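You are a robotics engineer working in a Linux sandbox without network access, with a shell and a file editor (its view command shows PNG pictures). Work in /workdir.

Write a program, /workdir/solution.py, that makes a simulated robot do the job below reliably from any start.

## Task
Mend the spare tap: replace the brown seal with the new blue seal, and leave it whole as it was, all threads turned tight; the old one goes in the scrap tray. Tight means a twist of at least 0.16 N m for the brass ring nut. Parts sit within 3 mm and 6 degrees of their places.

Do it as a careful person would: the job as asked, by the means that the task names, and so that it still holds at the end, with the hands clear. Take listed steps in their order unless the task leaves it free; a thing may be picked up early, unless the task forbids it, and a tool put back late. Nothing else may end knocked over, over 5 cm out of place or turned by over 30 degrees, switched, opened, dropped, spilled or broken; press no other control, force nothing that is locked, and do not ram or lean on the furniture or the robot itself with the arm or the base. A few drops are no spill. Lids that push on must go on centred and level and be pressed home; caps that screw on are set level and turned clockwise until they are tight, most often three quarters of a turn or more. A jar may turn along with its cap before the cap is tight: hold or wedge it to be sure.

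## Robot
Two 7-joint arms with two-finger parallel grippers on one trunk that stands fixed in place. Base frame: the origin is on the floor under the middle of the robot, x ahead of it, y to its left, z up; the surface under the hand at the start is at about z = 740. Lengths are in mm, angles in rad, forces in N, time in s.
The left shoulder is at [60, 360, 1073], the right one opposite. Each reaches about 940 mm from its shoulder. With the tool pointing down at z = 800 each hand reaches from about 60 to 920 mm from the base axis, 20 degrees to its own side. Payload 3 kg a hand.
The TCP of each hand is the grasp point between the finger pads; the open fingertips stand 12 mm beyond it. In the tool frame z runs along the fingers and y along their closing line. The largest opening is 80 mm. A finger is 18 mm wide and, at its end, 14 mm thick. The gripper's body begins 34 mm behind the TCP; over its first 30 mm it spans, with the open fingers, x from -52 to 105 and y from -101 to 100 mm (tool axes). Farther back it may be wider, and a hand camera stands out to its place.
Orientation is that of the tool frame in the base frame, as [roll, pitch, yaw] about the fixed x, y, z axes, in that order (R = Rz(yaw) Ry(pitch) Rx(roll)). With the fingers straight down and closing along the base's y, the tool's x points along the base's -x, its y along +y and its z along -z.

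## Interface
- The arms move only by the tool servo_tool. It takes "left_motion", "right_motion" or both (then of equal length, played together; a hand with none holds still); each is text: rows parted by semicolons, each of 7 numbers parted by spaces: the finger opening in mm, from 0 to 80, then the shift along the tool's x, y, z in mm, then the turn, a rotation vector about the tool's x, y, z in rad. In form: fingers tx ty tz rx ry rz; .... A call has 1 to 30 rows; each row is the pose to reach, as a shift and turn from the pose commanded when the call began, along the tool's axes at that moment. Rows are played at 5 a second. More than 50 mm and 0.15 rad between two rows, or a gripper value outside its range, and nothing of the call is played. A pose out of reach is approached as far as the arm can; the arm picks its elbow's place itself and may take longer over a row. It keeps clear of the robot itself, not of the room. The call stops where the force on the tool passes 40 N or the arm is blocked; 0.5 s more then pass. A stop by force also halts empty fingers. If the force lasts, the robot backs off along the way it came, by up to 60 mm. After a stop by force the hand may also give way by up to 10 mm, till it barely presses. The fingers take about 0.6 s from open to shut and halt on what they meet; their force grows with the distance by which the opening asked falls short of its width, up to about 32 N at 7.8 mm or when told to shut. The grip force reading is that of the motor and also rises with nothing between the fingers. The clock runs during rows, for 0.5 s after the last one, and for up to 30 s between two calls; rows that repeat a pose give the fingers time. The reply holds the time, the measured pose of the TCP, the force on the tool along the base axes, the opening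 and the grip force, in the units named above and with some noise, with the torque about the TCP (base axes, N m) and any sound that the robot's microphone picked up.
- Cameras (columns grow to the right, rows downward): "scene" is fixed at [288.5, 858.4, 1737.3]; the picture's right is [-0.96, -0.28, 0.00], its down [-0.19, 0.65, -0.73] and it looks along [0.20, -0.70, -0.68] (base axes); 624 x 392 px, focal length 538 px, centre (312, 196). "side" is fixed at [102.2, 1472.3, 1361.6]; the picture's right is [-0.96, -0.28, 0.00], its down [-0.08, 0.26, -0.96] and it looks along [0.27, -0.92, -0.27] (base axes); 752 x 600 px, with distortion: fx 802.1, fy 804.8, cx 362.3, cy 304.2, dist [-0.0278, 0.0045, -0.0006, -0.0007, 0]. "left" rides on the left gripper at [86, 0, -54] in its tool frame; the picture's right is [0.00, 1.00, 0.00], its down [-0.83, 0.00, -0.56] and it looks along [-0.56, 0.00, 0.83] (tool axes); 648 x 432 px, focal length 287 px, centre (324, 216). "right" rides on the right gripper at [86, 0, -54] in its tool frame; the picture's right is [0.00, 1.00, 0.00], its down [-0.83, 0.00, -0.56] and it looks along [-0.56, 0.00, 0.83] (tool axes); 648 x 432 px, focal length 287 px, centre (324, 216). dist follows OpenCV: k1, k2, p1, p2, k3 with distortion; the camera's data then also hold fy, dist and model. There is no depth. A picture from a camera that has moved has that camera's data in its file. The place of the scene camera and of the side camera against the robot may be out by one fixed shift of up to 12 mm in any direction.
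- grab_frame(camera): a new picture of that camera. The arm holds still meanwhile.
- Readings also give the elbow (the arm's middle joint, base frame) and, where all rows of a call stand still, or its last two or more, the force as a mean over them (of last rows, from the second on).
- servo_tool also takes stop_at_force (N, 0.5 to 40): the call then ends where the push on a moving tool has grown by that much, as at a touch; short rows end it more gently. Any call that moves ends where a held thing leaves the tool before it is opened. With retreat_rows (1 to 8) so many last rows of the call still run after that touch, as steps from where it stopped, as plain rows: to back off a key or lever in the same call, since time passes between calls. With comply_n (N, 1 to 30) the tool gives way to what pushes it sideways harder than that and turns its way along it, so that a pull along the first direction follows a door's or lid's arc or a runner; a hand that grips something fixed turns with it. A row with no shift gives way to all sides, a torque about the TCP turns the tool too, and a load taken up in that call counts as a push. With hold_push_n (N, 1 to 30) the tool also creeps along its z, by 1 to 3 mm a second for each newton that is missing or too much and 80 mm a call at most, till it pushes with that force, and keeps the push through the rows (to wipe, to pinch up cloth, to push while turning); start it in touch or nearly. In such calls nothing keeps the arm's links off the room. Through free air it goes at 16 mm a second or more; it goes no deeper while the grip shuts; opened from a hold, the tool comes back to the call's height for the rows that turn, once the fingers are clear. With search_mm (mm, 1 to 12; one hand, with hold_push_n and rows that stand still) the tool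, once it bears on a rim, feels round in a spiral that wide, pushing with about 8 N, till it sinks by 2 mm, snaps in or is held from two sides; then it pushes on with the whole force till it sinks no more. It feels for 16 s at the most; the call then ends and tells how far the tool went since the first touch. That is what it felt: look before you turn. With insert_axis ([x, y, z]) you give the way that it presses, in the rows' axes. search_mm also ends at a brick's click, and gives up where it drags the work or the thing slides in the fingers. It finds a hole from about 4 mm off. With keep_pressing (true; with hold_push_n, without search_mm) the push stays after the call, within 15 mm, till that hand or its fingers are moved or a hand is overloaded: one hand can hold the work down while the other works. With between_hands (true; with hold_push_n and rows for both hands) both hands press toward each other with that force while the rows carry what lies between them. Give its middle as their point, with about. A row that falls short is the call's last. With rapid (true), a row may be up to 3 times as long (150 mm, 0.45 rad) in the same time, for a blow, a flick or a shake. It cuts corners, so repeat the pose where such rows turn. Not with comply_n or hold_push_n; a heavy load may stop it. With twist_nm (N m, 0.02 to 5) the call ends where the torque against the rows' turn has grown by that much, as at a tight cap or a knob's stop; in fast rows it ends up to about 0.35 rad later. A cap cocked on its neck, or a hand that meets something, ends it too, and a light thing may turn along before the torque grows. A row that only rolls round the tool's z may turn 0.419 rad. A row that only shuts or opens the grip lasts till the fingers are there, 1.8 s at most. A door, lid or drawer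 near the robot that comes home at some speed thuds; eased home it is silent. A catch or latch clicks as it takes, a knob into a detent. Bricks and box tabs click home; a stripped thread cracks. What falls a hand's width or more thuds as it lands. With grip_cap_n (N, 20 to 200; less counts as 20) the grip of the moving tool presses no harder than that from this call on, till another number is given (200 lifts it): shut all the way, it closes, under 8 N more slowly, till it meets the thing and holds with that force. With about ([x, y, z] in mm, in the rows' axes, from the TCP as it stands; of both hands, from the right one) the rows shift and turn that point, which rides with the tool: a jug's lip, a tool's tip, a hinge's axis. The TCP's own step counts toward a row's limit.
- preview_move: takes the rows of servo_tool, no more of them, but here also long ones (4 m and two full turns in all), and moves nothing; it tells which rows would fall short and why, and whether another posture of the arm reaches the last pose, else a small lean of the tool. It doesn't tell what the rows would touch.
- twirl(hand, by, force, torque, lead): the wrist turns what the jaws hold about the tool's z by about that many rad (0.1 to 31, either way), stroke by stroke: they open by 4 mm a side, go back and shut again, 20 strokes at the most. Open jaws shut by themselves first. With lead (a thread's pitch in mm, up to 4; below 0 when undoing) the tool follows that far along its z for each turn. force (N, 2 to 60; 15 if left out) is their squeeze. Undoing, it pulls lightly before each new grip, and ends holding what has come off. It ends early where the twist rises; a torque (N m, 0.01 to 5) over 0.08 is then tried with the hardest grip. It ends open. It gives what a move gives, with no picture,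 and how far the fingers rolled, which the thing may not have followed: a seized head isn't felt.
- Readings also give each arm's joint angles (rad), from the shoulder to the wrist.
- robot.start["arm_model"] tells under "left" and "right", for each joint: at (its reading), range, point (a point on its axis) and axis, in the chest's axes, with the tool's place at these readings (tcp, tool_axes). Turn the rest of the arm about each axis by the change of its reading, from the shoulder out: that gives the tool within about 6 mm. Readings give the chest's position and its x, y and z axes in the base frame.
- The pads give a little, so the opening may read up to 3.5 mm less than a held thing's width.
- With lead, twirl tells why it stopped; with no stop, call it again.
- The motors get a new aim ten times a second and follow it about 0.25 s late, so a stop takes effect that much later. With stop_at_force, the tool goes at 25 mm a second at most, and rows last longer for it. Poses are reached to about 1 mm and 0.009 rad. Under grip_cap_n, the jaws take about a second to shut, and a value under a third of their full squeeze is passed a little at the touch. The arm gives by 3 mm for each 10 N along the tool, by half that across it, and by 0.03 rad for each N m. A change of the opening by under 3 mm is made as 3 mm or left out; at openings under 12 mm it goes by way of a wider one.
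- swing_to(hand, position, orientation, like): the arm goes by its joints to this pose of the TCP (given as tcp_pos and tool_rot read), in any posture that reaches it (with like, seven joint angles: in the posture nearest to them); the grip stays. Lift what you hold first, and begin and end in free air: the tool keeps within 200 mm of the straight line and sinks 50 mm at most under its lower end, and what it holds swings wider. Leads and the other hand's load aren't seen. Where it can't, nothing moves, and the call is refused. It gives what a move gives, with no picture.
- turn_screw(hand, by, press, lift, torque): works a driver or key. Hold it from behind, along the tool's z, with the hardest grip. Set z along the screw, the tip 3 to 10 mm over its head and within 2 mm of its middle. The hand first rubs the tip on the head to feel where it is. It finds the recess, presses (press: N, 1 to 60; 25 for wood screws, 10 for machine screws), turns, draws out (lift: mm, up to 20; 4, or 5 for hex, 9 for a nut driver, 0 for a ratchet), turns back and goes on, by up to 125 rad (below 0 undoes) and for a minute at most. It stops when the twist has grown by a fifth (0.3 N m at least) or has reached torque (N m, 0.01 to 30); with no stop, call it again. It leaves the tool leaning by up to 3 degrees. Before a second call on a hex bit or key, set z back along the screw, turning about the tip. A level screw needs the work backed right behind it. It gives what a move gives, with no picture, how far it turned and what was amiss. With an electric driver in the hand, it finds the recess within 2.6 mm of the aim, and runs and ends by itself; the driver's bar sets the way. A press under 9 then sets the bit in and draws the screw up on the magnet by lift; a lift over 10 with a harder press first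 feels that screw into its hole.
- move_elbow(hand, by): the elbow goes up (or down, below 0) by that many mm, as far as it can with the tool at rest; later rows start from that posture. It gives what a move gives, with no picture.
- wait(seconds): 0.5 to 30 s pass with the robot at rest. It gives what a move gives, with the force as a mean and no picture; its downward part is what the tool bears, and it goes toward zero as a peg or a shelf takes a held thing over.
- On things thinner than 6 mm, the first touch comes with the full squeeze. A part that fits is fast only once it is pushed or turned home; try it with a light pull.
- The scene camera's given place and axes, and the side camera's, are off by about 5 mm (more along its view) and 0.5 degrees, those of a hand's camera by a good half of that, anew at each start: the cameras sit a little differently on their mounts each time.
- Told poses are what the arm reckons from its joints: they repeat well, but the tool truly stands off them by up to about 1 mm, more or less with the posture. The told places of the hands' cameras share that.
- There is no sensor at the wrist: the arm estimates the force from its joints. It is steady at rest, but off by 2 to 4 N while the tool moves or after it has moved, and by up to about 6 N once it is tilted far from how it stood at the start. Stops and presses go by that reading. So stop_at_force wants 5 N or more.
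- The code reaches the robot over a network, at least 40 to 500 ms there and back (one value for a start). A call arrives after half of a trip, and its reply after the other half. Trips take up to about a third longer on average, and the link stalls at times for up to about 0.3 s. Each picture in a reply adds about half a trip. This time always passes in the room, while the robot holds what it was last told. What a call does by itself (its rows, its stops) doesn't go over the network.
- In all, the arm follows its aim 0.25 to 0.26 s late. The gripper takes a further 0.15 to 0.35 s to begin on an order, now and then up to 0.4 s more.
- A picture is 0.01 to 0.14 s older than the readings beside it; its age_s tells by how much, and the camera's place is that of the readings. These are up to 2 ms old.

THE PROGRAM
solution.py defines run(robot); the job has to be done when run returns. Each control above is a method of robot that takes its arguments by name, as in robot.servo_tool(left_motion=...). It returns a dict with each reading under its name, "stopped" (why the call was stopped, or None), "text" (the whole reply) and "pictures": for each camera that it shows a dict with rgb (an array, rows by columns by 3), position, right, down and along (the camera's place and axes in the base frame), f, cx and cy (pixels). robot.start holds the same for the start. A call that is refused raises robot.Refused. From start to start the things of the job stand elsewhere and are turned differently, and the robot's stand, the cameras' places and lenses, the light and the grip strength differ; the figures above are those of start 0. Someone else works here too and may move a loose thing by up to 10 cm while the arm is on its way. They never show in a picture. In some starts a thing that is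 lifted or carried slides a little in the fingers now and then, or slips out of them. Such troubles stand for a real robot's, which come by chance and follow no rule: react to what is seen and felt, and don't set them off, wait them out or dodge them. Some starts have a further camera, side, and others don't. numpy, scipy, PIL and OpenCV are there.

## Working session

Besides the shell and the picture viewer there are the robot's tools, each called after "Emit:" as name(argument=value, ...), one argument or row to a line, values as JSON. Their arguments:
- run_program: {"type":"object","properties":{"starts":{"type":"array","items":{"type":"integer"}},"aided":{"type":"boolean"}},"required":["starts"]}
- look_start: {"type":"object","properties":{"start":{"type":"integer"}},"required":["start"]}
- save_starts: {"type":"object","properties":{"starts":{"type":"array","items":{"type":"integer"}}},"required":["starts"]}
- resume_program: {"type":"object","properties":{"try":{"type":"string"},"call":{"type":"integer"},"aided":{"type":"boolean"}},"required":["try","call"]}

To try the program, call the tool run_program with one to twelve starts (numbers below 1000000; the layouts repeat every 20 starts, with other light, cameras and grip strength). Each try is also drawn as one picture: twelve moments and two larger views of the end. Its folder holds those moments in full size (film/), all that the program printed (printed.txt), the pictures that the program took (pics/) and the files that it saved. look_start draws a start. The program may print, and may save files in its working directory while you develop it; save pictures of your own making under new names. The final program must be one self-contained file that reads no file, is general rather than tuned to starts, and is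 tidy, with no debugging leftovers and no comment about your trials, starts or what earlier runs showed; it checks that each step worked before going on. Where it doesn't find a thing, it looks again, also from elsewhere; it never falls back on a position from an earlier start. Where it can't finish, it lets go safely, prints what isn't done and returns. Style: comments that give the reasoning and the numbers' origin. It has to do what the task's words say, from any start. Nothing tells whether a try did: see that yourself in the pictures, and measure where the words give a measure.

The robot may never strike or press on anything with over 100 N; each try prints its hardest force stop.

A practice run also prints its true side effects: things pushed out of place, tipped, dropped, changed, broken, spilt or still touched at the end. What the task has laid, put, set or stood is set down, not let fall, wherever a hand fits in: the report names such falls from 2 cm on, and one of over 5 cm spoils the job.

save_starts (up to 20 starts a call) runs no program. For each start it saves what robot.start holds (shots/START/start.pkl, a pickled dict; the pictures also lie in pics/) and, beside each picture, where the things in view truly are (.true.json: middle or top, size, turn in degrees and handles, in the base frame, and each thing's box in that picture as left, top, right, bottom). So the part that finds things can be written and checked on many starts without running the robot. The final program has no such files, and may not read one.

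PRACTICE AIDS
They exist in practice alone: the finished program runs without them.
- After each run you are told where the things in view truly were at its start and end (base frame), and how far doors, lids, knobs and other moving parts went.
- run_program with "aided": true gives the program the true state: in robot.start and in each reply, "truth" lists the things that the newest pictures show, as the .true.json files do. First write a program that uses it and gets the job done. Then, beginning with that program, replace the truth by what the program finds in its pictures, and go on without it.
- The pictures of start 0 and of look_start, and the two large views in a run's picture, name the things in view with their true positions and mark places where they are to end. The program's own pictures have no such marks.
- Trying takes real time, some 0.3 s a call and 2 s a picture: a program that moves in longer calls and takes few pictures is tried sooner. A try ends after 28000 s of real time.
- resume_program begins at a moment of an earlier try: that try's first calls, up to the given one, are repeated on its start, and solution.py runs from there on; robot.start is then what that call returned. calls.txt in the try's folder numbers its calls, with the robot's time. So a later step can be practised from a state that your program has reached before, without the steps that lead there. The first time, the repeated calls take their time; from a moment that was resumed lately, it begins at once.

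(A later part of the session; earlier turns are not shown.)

View /tmp/m.png

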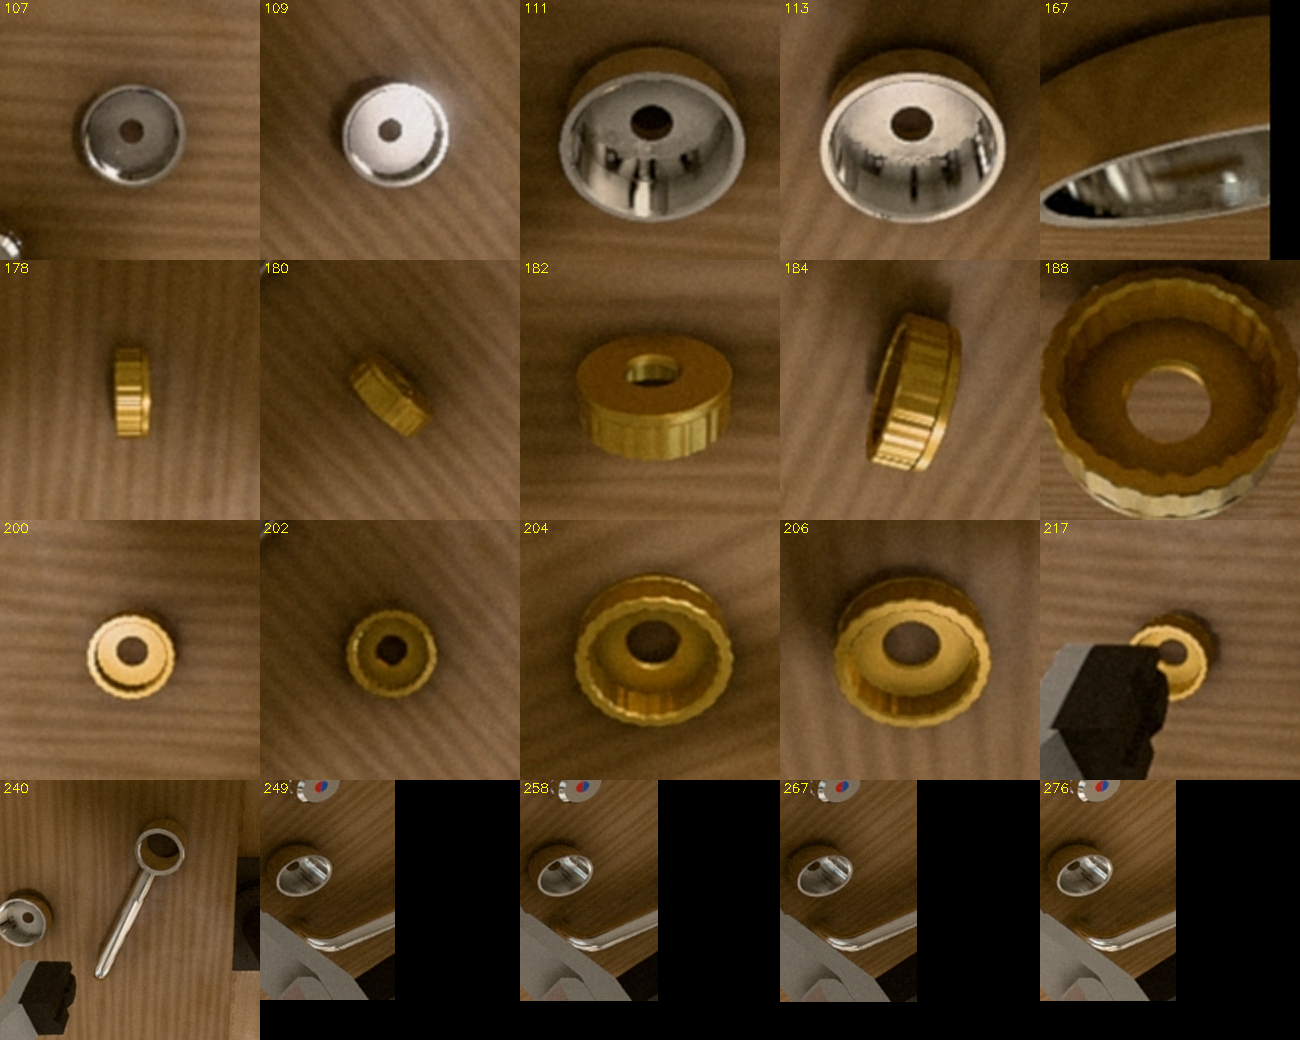

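```bash
cd /workdir; ls; ls dev; wc -l src/*; cat src/a_head.py src/b_vision.py
```

```text
dev
pics
runs
shots
solution.py
src
src_v1
start0
an.py
b_vision_old.py
base.py
cal.pkl
cam.py
data.py
e1.py
e10.py
e11.py
e12.py
e13.py
e14.py
e15.py
e16.py
e2.py
e20.py
e21.py
e22.py
e23.py
e24.py
e25.py
e26.py
e27.py
e28.py
e29.py
e3.py
e4.py
e5.py
e6.py
e7.py
e8.py
e9.py
ev.py
f1.py
hist.py
kin.py
lab.py
lib.py
ls.py
mk.py
mont.py
p1.py
pic.py
shapes.py
spy.py
tr.sh
v0.py
x1.py
x2.py
  167 src/a_head.py
  199 src/b_vision.py
  149 src/c_find.py
  239 src/d_hand.py
  562 src/e_job.py
 1316 total
"""Mend the spare tap: strip it down, swap the brown seal for the blue one, and rebuild it.

From the bottom up the tap is: flange, seal, spout sleeve, slip ring, ring nut, dome and handle.
All of them are threaded on a brass post, which ends in a thin stem. The right hand does the work;
the left one takes the old seal to the tray, which lies on its side. Things are found with the
hand cameras, and each step is checked by sight, touch, grip width or sound before the next.

Lengths are in mm, forces in N and angles in degrees, unless a name says otherwise.
"""
from collections import namedtuple
from functools import partial

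import cv2
import numpy as np
from scipy import ndimage
from scipy.optimize import least_squares
from scipy.spatial.transform import Rotation

UP = np.array([0.0, 0.0, 1.0])
FLAT = np.array([1.0, 1.0, 0.0])


def unit(vector):
    return vector / np.linalg.norm(vector)


def level(heading):
    """A level frame whose x points along a heading."""
    return Rotation.from_euler('z', heading, degrees=True).as_matrix()


def leaning(heading, angle):
    """The same frame with its x dipped by an angle."""
    return Rotation.from_euler('ZY', [heading, angle], degrees=True).as_matrix()


def toward(heading):
    return level(heading)[:, 0]


def heading_of(vector):
    return np.degrees(np.arctan2(vector[1], vector[0]))


def nearest_turn(angle, near, period=360):
    """The angle, give or take whole periods, that lies nearest to another."""
    return near + (angle - near + period / 2) % period - period / 2


def apart(one, other):
    """Distance as seen from above."""
    return np.linalg.norm((one - other) * FLAT, axis=-1)


def at_height(point, z):
    return point * FLAT + z * UP


class Pose(namedtuple('Pose', 'base frame score', defaults=(np.eye(3), 0.0))):
    """The middle of a part's underside, its frame (x along its lever or tube, z along its
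    axis), and how well a picture bore that out."""

    @property
    def axis(self):
        return self.frame[:, 2]

    @property
    def heading(self):
        return heading_of(self.frame[:, 0])

    @property
    def lean(self):
        return np.degrees(np.arccos(np.clip(self.axis[2], -1, 1)))

    def turned(self, point, turn):
        """Turned about a point by a rotation vector in degrees."""
        matrix = Rotation.from_rotvec(turn, degrees=True).as_matrix()
        return Pose(point + matrix @ (self.base - point), matrix @ self.frame)


class Trouble(Exception):
    """A step did not work; it may be tried again."""


class Slip(Trouble):
    """A part has left the fingers at this pose."""

    def __init__(self, part, pose):
        super().__init__(f'the {part.name} slipped out of the fingers')
        self.part, self.pose = part, pose


# --------------------------------------------------------------------------
# The tap and its bench. These are the parts' own sizes, not their places.
# --------------------------------------------------------------------------

TABLE = 740.0               # given by the task
BLOCK_TOP = TABLE + 35      # the tap's wooden block, 145 along the lever and 100 across
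POST_TOP = TABLE + 115      # the post is 40 thick
STEM_TOP = TABLE + 143      # the stem is 8 thick
PEG_PLATE = TABLE + 12      # the spout's parking peg is as thick as the post ...
PEG_TOP = TABLE + 46        # ... and stands on a plate of 110 by 80
RAILS = TABLE + 12          # the rest that the new seal comes on
TRAY_FLOOR, TRAY_RIM, TRAY_SIZE = TABLE + 4, TABLE + 22, (100, 130)
CLEAR = TABLE + 205         # at this height of the TCP any held part passes over the stem
PITCH = 1.5                 # of the nut's thread, which is three turns long

# circles: radius, height over the underside, and the arc that can be seen (0 faces the camera).
# rods: straight edges (radius 0) or tubes, from one point to another in the part's frame.
# below, beside: the shapes to go by when the camera does not look onto the top.
Shape = namedtuple('Shape', 'circles rods below beside', defaults=((), None, None))


def solid(above, below, radius, height, rods=()):
    """The looks of a cylinder that has these circles on its two ends."""
    rims = [(radius, 0, 0, 75), (radius, height, 0, 75)]
    flanks = (0, 0, 0), (0, 0, height), radius
    return Shape(above, rods, Shape(below, rods), Shape(rims, [flanks, *rods]))


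# seat: height of the underside on the finished tap; slack: how far above that it may come to
# rest before it is pushed or turned home; hold: height of the TCP over the underside; width: what
# the grip reads; face: radius and height of a circle on its top that shows its colour; rests: the
# ways in which it can lie on a level face, as roll, pitch and height of its underside's middle.
Part = namedtuple('Part', 'name seat slack hold width colour face shape rests',
                  defaults=([(0, 0, 0)],))

HANDLE = Part(
    'handle', TABLE + 129, 4, 19, 37.5, 'grey', (11, 28),
    solid([(5.75, 28, 0, 180), (16, 28, 0, 180), (19, 24.75, 30, 180)],
          [(19, 0, 0, 180), (4.8, 0, 0, 180)], 19, 27,
          [((30, side, 24.2), (85, side, 33.6), 0) for side in (-8, 8)]),
    [(0, 0, 0), (180, -5, 29), (90, 7, 19), (-90, 7, 19)])
DOME = Part(
    'dome', TABLE + 104, 3.5, 16, 56.2, 'grey', (16, 24),
    solid([(26, 21.5, 0, 180), (7.5, 24.4, 0, 180), (28.5, 0, 0, 60)],
          [(28.5, 0, 0, 180), (26, 0, 0, 180), (7.5, 21, 60, 180)], 28, 23),
    [(0, 0, 0), (180, 0, 24), (90, 0, 28)])
NUT = Part(
    'ring nut', TABLE + 104, 7.5, 16, 48.8, 'brown', (17, 17),
    solid([(24.5, 17.2, 0, 180), (9, 16.6, 0, 180), (24.8, 0, 0, 60)],
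          [(24.8, 0, 0, 180), (20.5, 0, 0, 180), (9, 12, 0, 180)], 24.8, 17),
    [(0, 0, 0), (180, 0, 17), (90, 0, 24.8)])
SPOUT = Part(
    'spout', TABLE + 59, 2.5, 40, 18.7, 'grey', (23.5, 37),
    solid([(25.5, 35.5, 0, 180), (21.7, 36, 0, 180), (20.7, 35, 0, 180)],
          [(25.5, 0, 0, 180), (21, 0, 0, 180)], 25.5, 37, [((35, 0, 30.3), (140, 0, 68), 9.5)]),
    [(0, 17, 7.5), (180, -14, 42), (90, 5, 25.5), (-90, 5, 25.5)])
SLIP_RING = Part('slip ring', TABLE + 96, 6, 14, 49.5, 'grey', (23, 8), Shape(
    [(25, 8, 0, 180), (21, 8, 0, 180), (25.5, 0.5, 0, 60), (21, 0.5, 130, 180)]))
OLD_SEAL = Part('brown seal', TABLE + 51, 2, 14, 49.5, 'brown', (23.3, 8), Shape(
    [(25.3, 6.5, 90, 180), (21.3, 7, 0, 90), (25.3, 1.5, 0, 90), (21.3, 1.5, 90, 180)]))
NEW_SEAL = OLD_SEAL._replace(name='blue seal', colour='blue')
SEALS = (OLD_SEAL, NEW_SEAL)
SQUASHED = 22.7             # what the grip reads on a seal with nothing inside it
TUBE_GRIP = 62              # the spout is held this far out, where its tube clears the block

PLATE = [(-35, -39.5, 12), (75, -39.5, 12), (75, 39.5, 12), (-35, 39.5, 12)]
PEG = Shape([(17.1, 46, 0, 180)], [(PLATE[k - 1], PLATE[k], 0) for k in range(4)])

# What the hand camera sees down the held sleeve: the far side of its lower rim, which shows its
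# tilt (counted twice, being short), and the top of the peg or the post, measured from the table.
HELD_SPOUT = SPOUT.shape._replace(circles=SPOUT.shape.circles + [(20.7, 1, 120, 180)] * 2)
PEG_END = Shape([(17.1, 46, 60, 180)])
POST_END = Shape([(14, 116, 60, 180), (19.5, 115.5, 90, 180)])


# --------------------------------------------------------------------------
# Vision: every part is round, so it is found by fitting its circular edges.
# --------------------------------------------------------------------------

FINE, COARSE = 0.8, 1.6     # blur in px for measuring an edge and for finding it
EDGE_FLOOR = 0.3            # gradients below this are wood grain or noise
GRID_LIMIT = 30000          # poses per search, about half a second
SEEN = 0.4                  # a part in plain view scores 0.5 to 0.9, bare wood under 0.3


class View:
    """One picture of a hand camera, with the camera's corrected pose."""

    def __init__(self, picture, shift, mount):
        self.rgb = np.asarray(picture['rgb'], np.float32)
        self.focal = float(picture['f'])
        self.centre = np.array([picture['cx'], picture['cy']]) - 0.5
        self.told_eye = np.array(picture['position'], float)
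        self.told_frame = np.array([picture[k] for k in ('right', 'down', 'along')], float)
        self.fields = {}
        self.place(shift, mount)

    def place(self, shift, mount):
        """shift: told camera place against the TCP readings (base axes);
        mount: how the camera sits off its mount (3 mm values, 3 rad values)."""
        self.eye = self.told_eye - shift + mount[:3] @ self.told_frame
        self.frame = Rotation.from_rotvec(mount[3:]).as_matrix().T @ self.told_frame

    def project(self, points):
        local = (np.asarray(points, float) - self.eye) @ self.frame.T
        return self.centre + self.focal * local[..., :2] / np.maximum(local[..., 2:], 1.0)

    def on_level(self, pixels, z):
        """Where the rays of these pixels meet the height z."""
        flat = (np.asarray(pixels, float) - self.centre) / self.focal
        rays = flat @ self.frame[:2] + self.frame[2]
        return self.eye + rays * (z - self.eye[2]) / np.minimum(rays[..., 2:], -1e-3)

    def shows(self, points):
        pixels = self.project(points)
        return np.all((pixels > 1) & (pixels < np.array(self.rgb.shape[1::-1]) - 2), axis=-1)

    def edges(self, blur):
        """Colour gradient as (cos 2a, sin 2a, 1) * strength, so that its sign does not matter."""
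        if blur not in self.fields:
            soft = cv2.GaussianBlur(np.sqrt(self.rgb + 8), (0, 0), blur)
            gx, gy = cv2.Sobel(soft, -1, 1, 0) / 8, cv2.Sobel(soft, -1, 0, 1) / 8
            xx, yy, xy = (gx * gx).mean(2), (gy * gy).mean(2), (gx * gy).mean(2)
            self.fields[blur] = np.dstack([xx - yy, 2 * xy, xx + yy])
        return self.fields[blur]

    def crossing(self, points, tangents):
        """Pixels of points on an edge, and the edge's normals in the picture."""
        pixels = self.project(points)
        along = self.project(points + 0.1 * tangents) - pixels
        along /= np.linalg.norm(along, axis=-1, keepdims=True) + 1e-9
        return pixels, along[..., ::-1] * [1, -1]

    def support(self, points, tangents, blur=FINE, floor=EDGE_FLOOR):
        """Per point: 1 on a clear edge of the right direction, 0 on a blank, -1 on one across."""
        pixels, normals = self.crossing(points, tangents)
        field = sample(self.edges(blur), pixels)
        return across(field, normals) / (field[..., 2] + floor ** 2)

    def nearest_edge(self, pixels, normals, reach):
        """Per point: the distance in pixels to the best edge along its normal, and its merit."""
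        steps = np.arange(-reach - 0.5, reach + 0.6, 0.5)
        field = sample(self.edges(FINE), pixels[:, None] + steps[:, None] * normals[:, None])
        power = np.sqrt(np.maximum(across(field, normals[:, None]), 0))
        before, here, after = power[:, :-2], power[:, 1:-1], power[:, 2:]
        merit = ((here >= before) & (here > after)) * here / (here + EDGE_FLOOR)
        merit /= 1 + (steps[1:-1] / reach) ** 2
        vertex = 0.25 * (before - after) / np.minimum(before - 2 * here + after, -1e-6)
        best = np.arange(len(merit)), merit.argmax(1)
        return np.c_[steps[1:-1][best[1]] + np.clip(vertex[best], -0.25, 0.25), merit[best]]

    def colour(self, points):
        return np.median(sample(self.rgb, self.project(points[self.shows(points)])), axis=0)


def sample(image, pixels):
    """Bilinear look-up for any array of pixels (remap wants them as a small 2-D grid)."""
    flat = pixels.reshape(-1, 2).astype(np.float32)
    grid = np.vstack([flat, np.zeros((1024 - len(flat) % 1024, 2), np.float32)])
    values = cv2.remap(image, grid.reshape(-1, 1024, 2), None, cv2.INTER_LINEAR)
    return values.reshape(-1, image.shape[2])[:len(flat)].reshape(*pixels.shape[:-1], -1)


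def across(field, normals):
    nx, ny = normals[..., 0], normals[..., 1]
    return field[..., 0] * (nx * nx - ny * ny) + field[..., 1] * 2 * nx * ny


def outline(shape, pose, eye):
    """Points (from the pose's base) and tangents of the edges that an eye there sees, and
    whether each point follows a spin about the axis: circles look the same at any spin."""
    axis, eye = pose.axis, eye - pose.base
    facing = unit(eye - axis * (shape.beside.circles[1][1] / 2 if shape.beside else 0)) @ axis
    if shape.beside and facing < 0.35:
        shape = shape.beside if facing > -0.35 else shape.below
    near = unit(np.cross(axis, np.cross(eye, axis)) + 1e-6 * pose.frame[:, 0])
    side = np.cross(axis, near)
    points, tangents, spins = [], [], []
    for radius, height, first, last in shape.circles:
        count = max(3, round((last - first) / 180 * (8 + 0.8 * radius)))
        half = np.radians(first + (last - first) * (np.arange(count) + 0.5) / count)
        angle = np.r_[half, -half][:, None]
        points.append(radius * (np.cos(angle) * near + np.sin(angle) * side) + height * axis)
        tangents.append(np.cos(angle) * side - np.sin(angle) * near)
        spins.append(np.zeros(2 * count))
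    for start, end, radius in shape.rods:
        start, end = pose.frame @ start, pose.frame @ end
        flank = radius * unit(np.cross(end - start, eye - start))
        for offset in (flank, -flank) if radius else (0,):
            points.append(np.linspace(start, end, 14) + offset)
            tangents.append(np.tile(unit(end - start), (14, 1)))
            spins.append(np.ones(14))
    return np.vstack(points), np.vstack(tangents), np.concatenate(spins)


def fit(views, shape, guess, spread, along=np.eye(3), accept=None):
    """Fit a shape to one or more views; None if no pose passes accept.

    spread holds six half-ranges: shifts along the columns of `along` (mm), tilts about its
    first two columns and a spin about the shape's own axis (degrees). A grid over them finds
    the likely poses, the best few are drawn onto the edges by least squares, and the one with
    most support is returned.
    """
    spread = np.array(spread, float)
    models = [(view, *outline(shape, guess, view.eye)) for view in views]
    pivot = guess.axis * np.mean([circle[1] for circle in shape.circles] or 0)

    def tilts(states):
        return Rotation.from_rotvec(np.radians(states[:, 3:5]) @ along[:, :2].T).as_matrix()

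    def turned(states, vectors, spins):
        angle = np.radians(states[:, 5, None, None]) * spins[:, None]
        if spread[5]:
            round_axis = np.cross(guess.axis, vectors)
            vectors = (vectors + np.sin(angle) * round_axis
                       + (1 - np.cos(angle)) * np.cross(guess.axis, round_axis))
        return vectors @ tilts(states).transpose(0, 2, 1)

    def moved(states, points, spins):
        shifts = guess.base + pivot + states[:, :3] @ along.T
        return turned(states, points - pivot, spins) + shifts[:, None]

    def support(states, blur, floor, every=1):
        total = 0
        for view, *model in models:
            points, tangents, spins = (values[::every] for values in model)
            where = moved(states, points, spins)
            marks = view.support(where, turned(states, tangents, spins), blur, floor)
            total += marks.sum(1) / np.maximum(view.shows(where).sum(1), 0.7 * len(points))
        return total / len(models)

    def slopes(view, points, tangents, spins, state):
        """Pixels and normals of the outline, and how fast it moves across with each value."""
        pixels, normals = view.crossing(moved(state[None], points, spins)[0],
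                                        turned(state[None], tangents, spins)[0])
        motion = view.project(moved(state + 0.1 * np.eye(6), points, spins)) - pixels
        return pixels, normals, 10 * (motion * normals).sum(-1).T

    def refine(state):
        stiffness = np.diag(1 / np.maximum(spread, 1e-3) ** 2)
        for reach in (3, 2, 1.5, 1.5):
            rows = []
            for model in models:
                pixels, normals, slope = slopes(*model, state)
                rows.append(np.c_[slope, model[0].nearest_edge(pixels, normals, reach)])
            rows = np.vstack(rows)
            slope, miss, merit, step = rows[:, :6], rows[:, 6], rows[:, 7], np.zeros(6)
            for _ in range(4):
                weight = 0.3 * merit / (1 + ((miss - slope @ step) / 0.8) ** 2)
                step = np.linalg.solve(slope.T @ (slope * weight[:, None]) + stiffness,
                                       slope.T @ (weight * miss) - stiffness @ state)
            state = state + step
        return state

    def pose_of(state, score):
        spin = Rotation.from_rotvec(np.radians(state[5]) * guess.axis).as_matrix()
        return Pose(moved(state[None], np.zeros((1, 3)), np.zeros(1))[0, 0],
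                    tilts(state[None])[0] @ spin @ guess.frame, score)

    # Grid steps move the outline by about 2 px, the width of a blurred edge.
    speeds = [np.sqrt((slopes(*model, np.zeros(6))[2] ** 2).mean(0)) for model in models]
    steps = spread * np.max(speeds, axis=0) / 2.0
    while np.prod(2 * np.round(steps) + 1) > GRID_LIMIT:
        steps *= 0.93
    ticks = [np.linspace(-half, half, 2 * count + 1) if count else [0.0]
             for half, count in zip(spread, np.round(steps).astype(int))]
    grid = np.stack(np.meshgrid(*ticks, indexing='ij'), -1)
    states = grid.reshape(-1, 6)
    scores = np.concatenate([support(states[k:k + 4000], COARSE, EDGE_FLOOR / 2, 2)
                             for k in range(0, len(states), 4000)]).reshape(grid.shape[:-1])
    peaks = np.flatnonzero(scores == ndimage.maximum_filter(scores, 3))
    states = np.array([refine(states[k]) for k in peaks[np.argsort(-scores.flat[peaks])[:10]]])
    poses = map(pose_of, states, support(states, FINE, EDGE_FLOOR))
    return max(filter(accept, poses), key=lambda pose: pose.score, default=None)
```

```bash
cd /workdir; cat src/c_find.py src/d_hand.py
```

```text
def confirm(view, shape, belief, spread, along=np.eye(3), trust=1.5):
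    """The believed pose, unless the picture clearly speaks for another one within spread.

    Dead reckoning from the last grip is finer than a fit (about 1 mm and 2 degrees), so it is
    kept while the fit stays within trust (mm, and twice as many degrees) of it.
    """
    near = fit([view], shape, belief, np.minimum(spread, 1), along)
    wide = fit([view], shape, belief, spread, along)
    seen = wide if wide.score > near.score + 0.06 else near
    turn = np.degrees(Rotation.from_matrix(seen.frame @ belief.frame.T).magnitude())
    if seen.score < SEEN or max(np.linalg.norm(seen.base - belief.base), turn / 2) < trust:
        return belief._replace(score=seen.score)
    return seen


def best(poses):
    return max((pose for pose in poses if pose and pose.score > SEEN),
               key=lambda pose: pose.score, default=None)


def with_heading(views, part, pose, spread=180):
    """The pose, spun so that the part's lever or tube lies on the edges in the views."""
    spun = fit(views, Shape([], part.shape.rods), pose, (0, 0, 0, 0, 0, spread))
    return pose._replace(frame=spun.frame)


def circle(radius, count=36):
    angles = np.arange(count) * 2 * np.pi / count
    return radius * np.c_[np.cos(angles), np.sin(angles), np.zeros(count)]


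def has_colour(view, part, pose):
    """Blue over red is about 0.3 on brass, wood and the old seal, 0.9 on chrome and white
    plastic and over 5 on the new seal; the limits leave room for a camera's colour cast."""
    face = pose.base + (circle(part.face[0]) + part.face[1] * UP) @ pose.frame.T
    if view.shows(face).mean() < 0.6:
        return False
    red, _, blue = view.colour(face)
    low, high = {'brown': (0, 0.62), 'grey': (0.55, 1.6), 'blue': (2, np.inf)}[part.colour]
    return low <= blue / (red + 1) < high


def tints(view):
    """Masks of the red and the blue pixels; the green terms keep orange wood out of the red."""
    red, green, blue = np.moveaxis(cv2.GaussianBlur(view.rgb, (0, 0), 0.7), 2, 0)
    total = red + green + blue + 30
    return ((red - 1.5 * green - np.maximum(green - blue, 0)) / total > 0.07,
            (blue - red) / total > 0.14)


def blobs(mask, least):
    """The pixels (column, row) of each patch of a mask with at least so many."""
    count, labels, stats, _ = cv2.connectedComponentsWithStats(mask.astype(np.uint8))
    return [np.argwhere(labels == k)[:, ::-1] for k in range(1, count) if stats[k, 4] >= least]


def find_handle(view, z):
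    """The handle with its underside at height z, by the half red, half blue dot on its top."""
    top = z + HANDLE.face[1]
    reds, blues = ([(view.on_level(blob.mean(0), top), len(blob)) for blob in blobs(mask, 6)]
                   for mask in tints(view))
    # The halves' middles lie 5 apart, and the lever points square to the line between them.
    guesses = [Pose(at_height((red + blue) / 2, z), level(heading_of(red - blue) - 90))
               for red, red_area in reds for blue, blue_area in blues
               if 2.5 < apart(red, blue) < 9 and 0.25 < red_area / blue_area < 4]
    # The distance is left free while fitting, as an uncalibrated camera may be 8 off along its view.
    rays = [Rotation.align_vectors([guess.base + HANDLE.face[1] * UP - view.eye], [UP])[0]
            for guess in guesses]
    pose = best(fit([view], Shape(HANDLE.shape.circles), guess, (2, 2, 8, 0, 0, 0), ray.as_matrix())
                for guess, ray in zip(guesses, rays))
    return pose and pose._replace(
        base=at_height(view.on_level(view.project(pose.base + HANDLE.face[1] * UP), top), z))


def find_flat(view, part, near, reach):
    """A part that lies flat on the table, the rails or the block, within reach of a point."""
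    if part is HANDLE:
        poses = [find_handle(view, z) for z in (TABLE, BLOCK_TOP)]
        poses = [with_heading([view], part, pose, 25) for pose in poses if pose]
    elif part is NEW_SEAL:
        # A patch of blue says where to fit; a ring's worth of it is some hundred pixels.
        poses = [fit([view], part.shape, Pose(view.on_level(blob.mean(0), z + 4) - 4 * UP),
                     (12, 12, 0, 0, 0, 0), accept=partial(has_colour, view, part))
                 for blob in blobs(tints(view)[1], 60) for z in (TABLE, RAILS, BLOCK_TOP)]
    else:
        poses = [fit([view], Shape(part.shape.circles), Pose(at_height(near, z)),
                     (reach, reach, 0, 0, 0, 0), accept=partial(has_colour, view, part))
                 for z in (TABLE, BLOCK_TOP)]
    return best(pose for pose in poses if pose and apart(pose.base, near) < 1.5 * reach)


def find_on_post(views, part, foot, top):
    """A part on an upright post, anywhere from its foot to its top, upright or hanging askew."""
    def accept(pose):
        return pose.base[2] > foot[2] - 3 and all(has_colour(view, part, pose) for view in views)

    shape, span = Shape(part.shape.circles), (top - foot[2]) / 2
    poses = [fit(views, shape, Pose(foot + span * UP), (1, 1, span, 4, 4, 0), accept=accept)]
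    if part.face[1] == 8:
        # A thin ring that misses the post hangs from its rim, 9 off the axis and 42 degrees over.
        for heading in range(0, 360, 30):
            frame = leaning(heading, 42)
            base = at_height(foot, POST_TOP - 2) + 9 * toward(heading) - 4 * frame[:, 2]
            poses.append(fit(views, shape, Pose(base, frame), (2, 2, 2, 6, 6, 0), accept=accept))
    pose = best(poses)
    return with_heading(views, part, pose) if pose and part.shape.rods else pose


def find_tray(view):
    """The middle of the red patch that has the tray's size, or None."""
    for blob in sorted(blobs(tints(view)[0], 800), key=len, reverse=True):
        rim = view.on_level(blob, TRAY_RIM)[:, :2].astype(np.float32)
        middle, sides, _ = cv2.minAreaRect(rim)
        if np.allclose(sorted(sides), TRAY_SIZE, atol=16):
            return np.array([*middle, TRAY_FLOOR])
    return None


def clutter(view, spot):
    """The share of the table round a spot that shows edges stronger than wood grain."""
    points = spot + np.vstack([circle(radius, 2 * radius) for radius in range(5, 56, 5)])
    strength = sample(view.edges(COARSE), view.project(points))[:, 2]
    return np.mean((strength > EDGE_FLOOR ** 2) | ~view.shows(points))


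def calibrate(views, shift, guess):
    """The tap's axis and the camera's mount error, from views of the handle from several sides.

    A mount error turns with the hand and the handle does not, which tells the two apart.
    """
    dot = HANDLE.face[1] * UP
    sightings = [(view, find_handle(view, HANDLE.seat)) for view in views]
    sightings = [(view, view.project(pose.base + dot)) for view, pose in sightings
                 if pose and apart(pose.base, guess) < 25]
    if len(sightings) < len(views) - 2:
        raise Trouble('the handle cannot be made out from all sides')

    def misses(values):
        for view, _ in sightings:
            view.place(shift, values[2:])
        point = np.array([*values[:2], HANDLE.seat]) + dot
        pixels = [(view.project(point) - pixel) / 0.7 for view, pixel in sightings]
        # The task puts the mount error at about 3 mm (more along the view) and a quarter degree.
        return np.r_[np.concatenate(pixels), values[2:] / [2.5, 2.5, 5, 0.004, 0.004, 0.004]]

    values = least_squares(misses, np.r_[guess[:2], np.zeros(6)], x_scale=[1] * 5 + [0.003] * 3).x
    return np.array([*values[:2], 0.0]), values[2:]


# --------------------------------------------------------------------------
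# Motion: absolute moves on top of servo_tool's relative rows.
# --------------------------------------------------------------------------

FINGERS_DOWN = np.diag([-1.0, 1.0, -1.0])
CAMERA = np.array([86.2, 0.0, -54.0])           # in the tool frame, from the task
CAMERA_LOOKS = np.array([-0.562, 0.0, 0.827])
AT_TCP = np.zeros(3)
MID_YAW = 72                                    # the right wrist turns from about -110 to 255
LOST_TOUCH = 'left the tool'                    # in the reason why a call stopped
REACH = 780                                     # from above the shoulder, with the fingers down


def attitude(yaw, roll, tilt):
    """Tool axes. The fingers close along the heading yaw + 90 and the camera stands toward
    yaw + 180; a positive tilt raises the camera and points the fingers that way."""
    return Rotation.from_euler('ZXY', [yaw, roll, tilt], degrees=True).as_matrix() @ FINGERS_DOWN


class Hand:
    """One arm. aim and angles (yaw, roll, tilt) track the pose that it was last told."""

    def __init__(self, robot, side):
        self.robot, self.side, self.reply = robot, side, robot.start
        self.shoulder = np.array([60.0, 360.0 if side == 'left' else -360.0, 0.0])
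        self.opening = min(self.gap, 80.0)
        self.load = None                # (part, its pose in the tool frame)
        self.widths = ()                # what the grip may read while the part is in it
        self.snaps = 0
        self.shifts, self.mount = [], np.zeros(6)
        self.angles = np.zeros(3)
        self.adopt()

    def reading(self, name):
        return np.array(self.reply[f'{self.side}_{name}'], float)

    @property
    def at(self):
        return self.reading('tcp_pos')

    @property
    def axes(self):
        return Rotation.from_euler('xyz', self.reading('tool_rot')).as_matrix()

    @property
    def gap(self):
        return float(self.reading('finger_gap'))

    @property
    def shift(self):
        return np.median(self.shifts, axis=0)

    @property
    def held(self):
        """Where the part in the fingers is now."""
        pose = self.load[1]
        return Pose(self.at + self.axes @ pose.base, self.axes @ pose.frame, pose.score)

    def hold(self, part, pose):
        """Note a part's pose in the fingers; they centre it along their closing line."""
        base = self.axes.T @ (pose.base - self.at)
        if part is not SPOUT:
            base[1] = 0
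        self.load = part, Pose(base, self.axes.T @ pose.frame, pose.score)
        self.widths = (part.width, SQUASHED) if part in SEALS else (self.gap,)

    def centred(self, point):
        """A point, shifted level onto the middle between the fingers."""
        closing = self.axes[:, 1] * FLAT
        return point + closing * ((self.at - point) @ closing)

    def measured_angles(self):
        """The yaw is counted on past half a turn, so that the wrist never winds up."""
        angles = Rotation.from_matrix(self.axes @ FINGERS_DOWN).as_euler('ZXY', degrees=True)
        angles[0] = nearest_turn(angles[0], self.angles[0])
        return angles

    def adopt(self):
        """After a stop, or a call that moves by itself, the arm is told to stay where it is."""
        self.aim, self.angles = self.at, self.measured_angles()

    def call(self, tool, **arguments):
        """Call the robot, listen, and notice a lost load; tells why it stopped, or ''."""
        try:
            self.reply = getattr(self.robot, tool)(**arguments)
        except self.robot.Refused as refusal:
            raise Trouble(f'the robot refused a move ({refusal})') from refusal
        self.snaps += any('snap' in line for line in self.reply['text'].splitlines()
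                          if line.startswith('heard'))
        stopped = self.reply['stopped'] or ''
        if self.load and (LOST_TOUCH in stopped or self.gap < 10):
            # A seal also loses touch for a moment as it squashes. Shutting anew tells which it was.
            self.adopt()
            load, self.load = self.load, None
            self.fingers(0)
            self.load = load
            if not any(abs(self.gap - width) < 3 for width in self.widths):
                slip, self.load = Slip(load[0], self.held), None
                raise slip
        return stopped

    def play(self, rows, **options):
        text = '; '.join(' '.join(f'{value:.4f}' for value in (self.opening, *row)) for row in rows)
        return self.call('servo_tool', **{f'{self.side}_motion': text}, **options)

    def go(self, target=None, yaw=None, roll=None, tilt=None, point=AT_TCP, step=35, turn=7.5,
           rest=0, **options):
        """Take a point of the tool straight to a target; False if the move was stopped.

        step and turn are per row, within the limits of 50 mm and 0.15 rad. A call has at most
        22 rows of motion, which keeps its rotation vectors under half a turn.
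        """
        def aimed():
            return self.aim + attitude(*self.angles) @ point

        target = aimed() if target is None else target
        goal = np.array([old if new is None else new
                         for old, new in zip(self.angles, (yaw, roll, tilt))])
        while True:
            axes, way, swing = attitude(*self.angles), target - aimed(), goal - self.angles
            count = int(np.ceil(max(np.linalg.norm(way) / step, np.linalg.norm(swing) / turn, 1)))
            shares = np.arange(1, min(count, 22) + 1) / count
            angles = [self.angles + swing * share for share in shares]
            places = [aimed() + way * share - attitude(*each) @ point
                      for share, each in zip(shares, angles)]
            rows = [[*axes.T @ (place - self.aim),
                     *Rotation.from_matrix(axes.T @ attitude(*each)).as_rotvec()]
                    for place, each in zip(places, angles)]
            stopped = self.play(rows + rows[-1:] * rest, **options)
            if LOST_TOUCH in stopped:
                continue
            if stopped:
                if 'stop_at_force' in options and np.linalg.norm(swing) < 1 < np.linalg.norm(way):
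                    self.aim = self.aim + unit(way) * ((self.at - self.aim) @ unit(way))
                else:
                    self.adopt()
                return False
            self.aim, self.angles = places[-1], angles[-1]
            if count <= 22:
                return True

    def travel(self, target=None, yaw=None, roll=None, tilt=None, **options):
        """A move through free air, which has to arrive."""
        if not self.go(target, yaw, roll, tilt, **options):
            raise Trouble(f'the {self.side} hand met something on its way')
        miss, askew = self.at - self.aim, self.measured_angles() - self.angles
        if np.linalg.norm(miss) > 8 or np.abs(askew).max() > 4:
            self.adopt()
            raise Trouble(f'the {self.side} hand cannot reach its goal')
        # The arm scatters by about 0.7 mm and 0.3 degrees; the rest is drift in the tracking.
        self.aim = self.aim + miss * max(0, 1 - 0.7 / (np.linalg.norm(miss) + 1e-6))
        self.angles = self.angles + askew - np.clip(askew, -0.3, 0.3)

    def rise(self, z):
        if self.aim[2] < z:
            self.go(at_height(self.aim, z), step=20)

    def feel(self, z, enough=None, force=6, step=3):
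        """Go up or down toward z until a touch, and tell the height reached.

        The force estimate jumps by a few N in motion, so a touch short of `enough` only
        counts once it has been felt twice in the same place.
        """
        enough, way = z if enough is None else enough, np.sign(z - self.aim[2])
        for _ in range(6):
            before = self.at[2]
            if (self.go(at_height(self.aim, z), step=step, stop_at_force=force)
                    or way * (self.at[2] - enough) >= 0 or abs(self.at[2] - before) < 1.5):
                break
        return self.at[2]

    def search(self, push):
        """Let the arm feel round for the hole that the held part has just missed."""
        self.play([np.zeros(6)] * 5, hold_push_n=push, search_mm=4)
        self.adopt()

    def fingers(self, opening):
        """Open (letting go) or shut the fingers, and tell the gap."""
        self.opening = opening
        if opening:
            self.load = None
        self.go(rest=2)
        return self.gap

    def view(self):
        """A picture. The told camera place and the TCP readings differ by a fixed shift."""
        picture = self.robot.grab_frame(camera=self.side)['pictures'][self.side]
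        self.shifts.append(np.array(picture['position']) - self.at - self.axes @ CAMERA)
        return View(picture, self.shift, self.mount)

    def look_at(self, target, distance, yaw, tilt=0):
        self.travel(target, yaw, 0, tilt, point=CAMERA + distance * CAMERA_LOOKS, turn=6, step=25)
        return self.view()

    def look_down(self, place, yaw):
        """A wide view from 250 over the table, as near to a place as is easy to reach."""
        way = (place - self.shoulder) * FLAT
        way *= min(1, (REACH - 80) / np.linalg.norm(way))
        self.rise(CLEAR)
        self.travel(at_height(self.shoulder + way, TABLE + 250), yaw, 0, 22)
        return self.view()

    def check_load(self):
        """See whether the held part has slid: a few mm, or a few degrees about the pads."""
        part = self.load[0]
        if self.gap < part.width - 5:           # a squashed seal is no circle
            return
        view, belief, along = self.view(), self.held, level(self.angles[0])
        if part is SPOUT:
            # It turns in the pads at a light touch, but it fills the picture.
            seen = fit([view], HELD_SPOUT, belief, (4, 1.5, 6, 2, 8, 0), along)
            if seen.score < SEEN:
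                seen = best(fit([view], HELD_SPOUT, belief.turned(self.at, angle * along[:, 1]),
                                (4, 1.5, 6, 2, 8, 0), along) for angle in (-8, 8, 16, 24, 32))
            self.hold(part, seen or belief)
        else:
            spread = (4, 1.5, 6, 2, 8, 8 if part.shape.rods else 0)
            self.hold(part, confirm(view, part.shape, belief, spread, along))

    def carry(self, target, heading=None, **options):
        """Take the held part's underside to a target, upright."""
        self.travel(target, *self.righting(heading), point=self.load[1].base, **options)

    def lower(self, z, enough=None, force=6):
        """Feel the held part's underside down toward z, and tell the height that it reached."""
        depth = self.at[2] - self.held.base[2]
        return self.feel(z + depth, (z if enough is None else enough) + depth, force) - depth

    def righting(self, heading=None):
        """The yaw, roll and tilt that set the held part upright, and toward a heading if given."""
        pose = self.load[1]
        x, y, z = FINGERS_DOWN @ pose.axis
        roll, tilt = np.degrees([np.arctan2(y, np.hypot(x, z)), np.arctan2(-x, z)])
        if heading is None:
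            return self.angles[0], roll, tilt
        yaw = heading - heading_of(attitude(0, roll, tilt) @ pose.frame[:, 0])
        return nearest_turn(yaw, MID_YAW), roll, tilt
```

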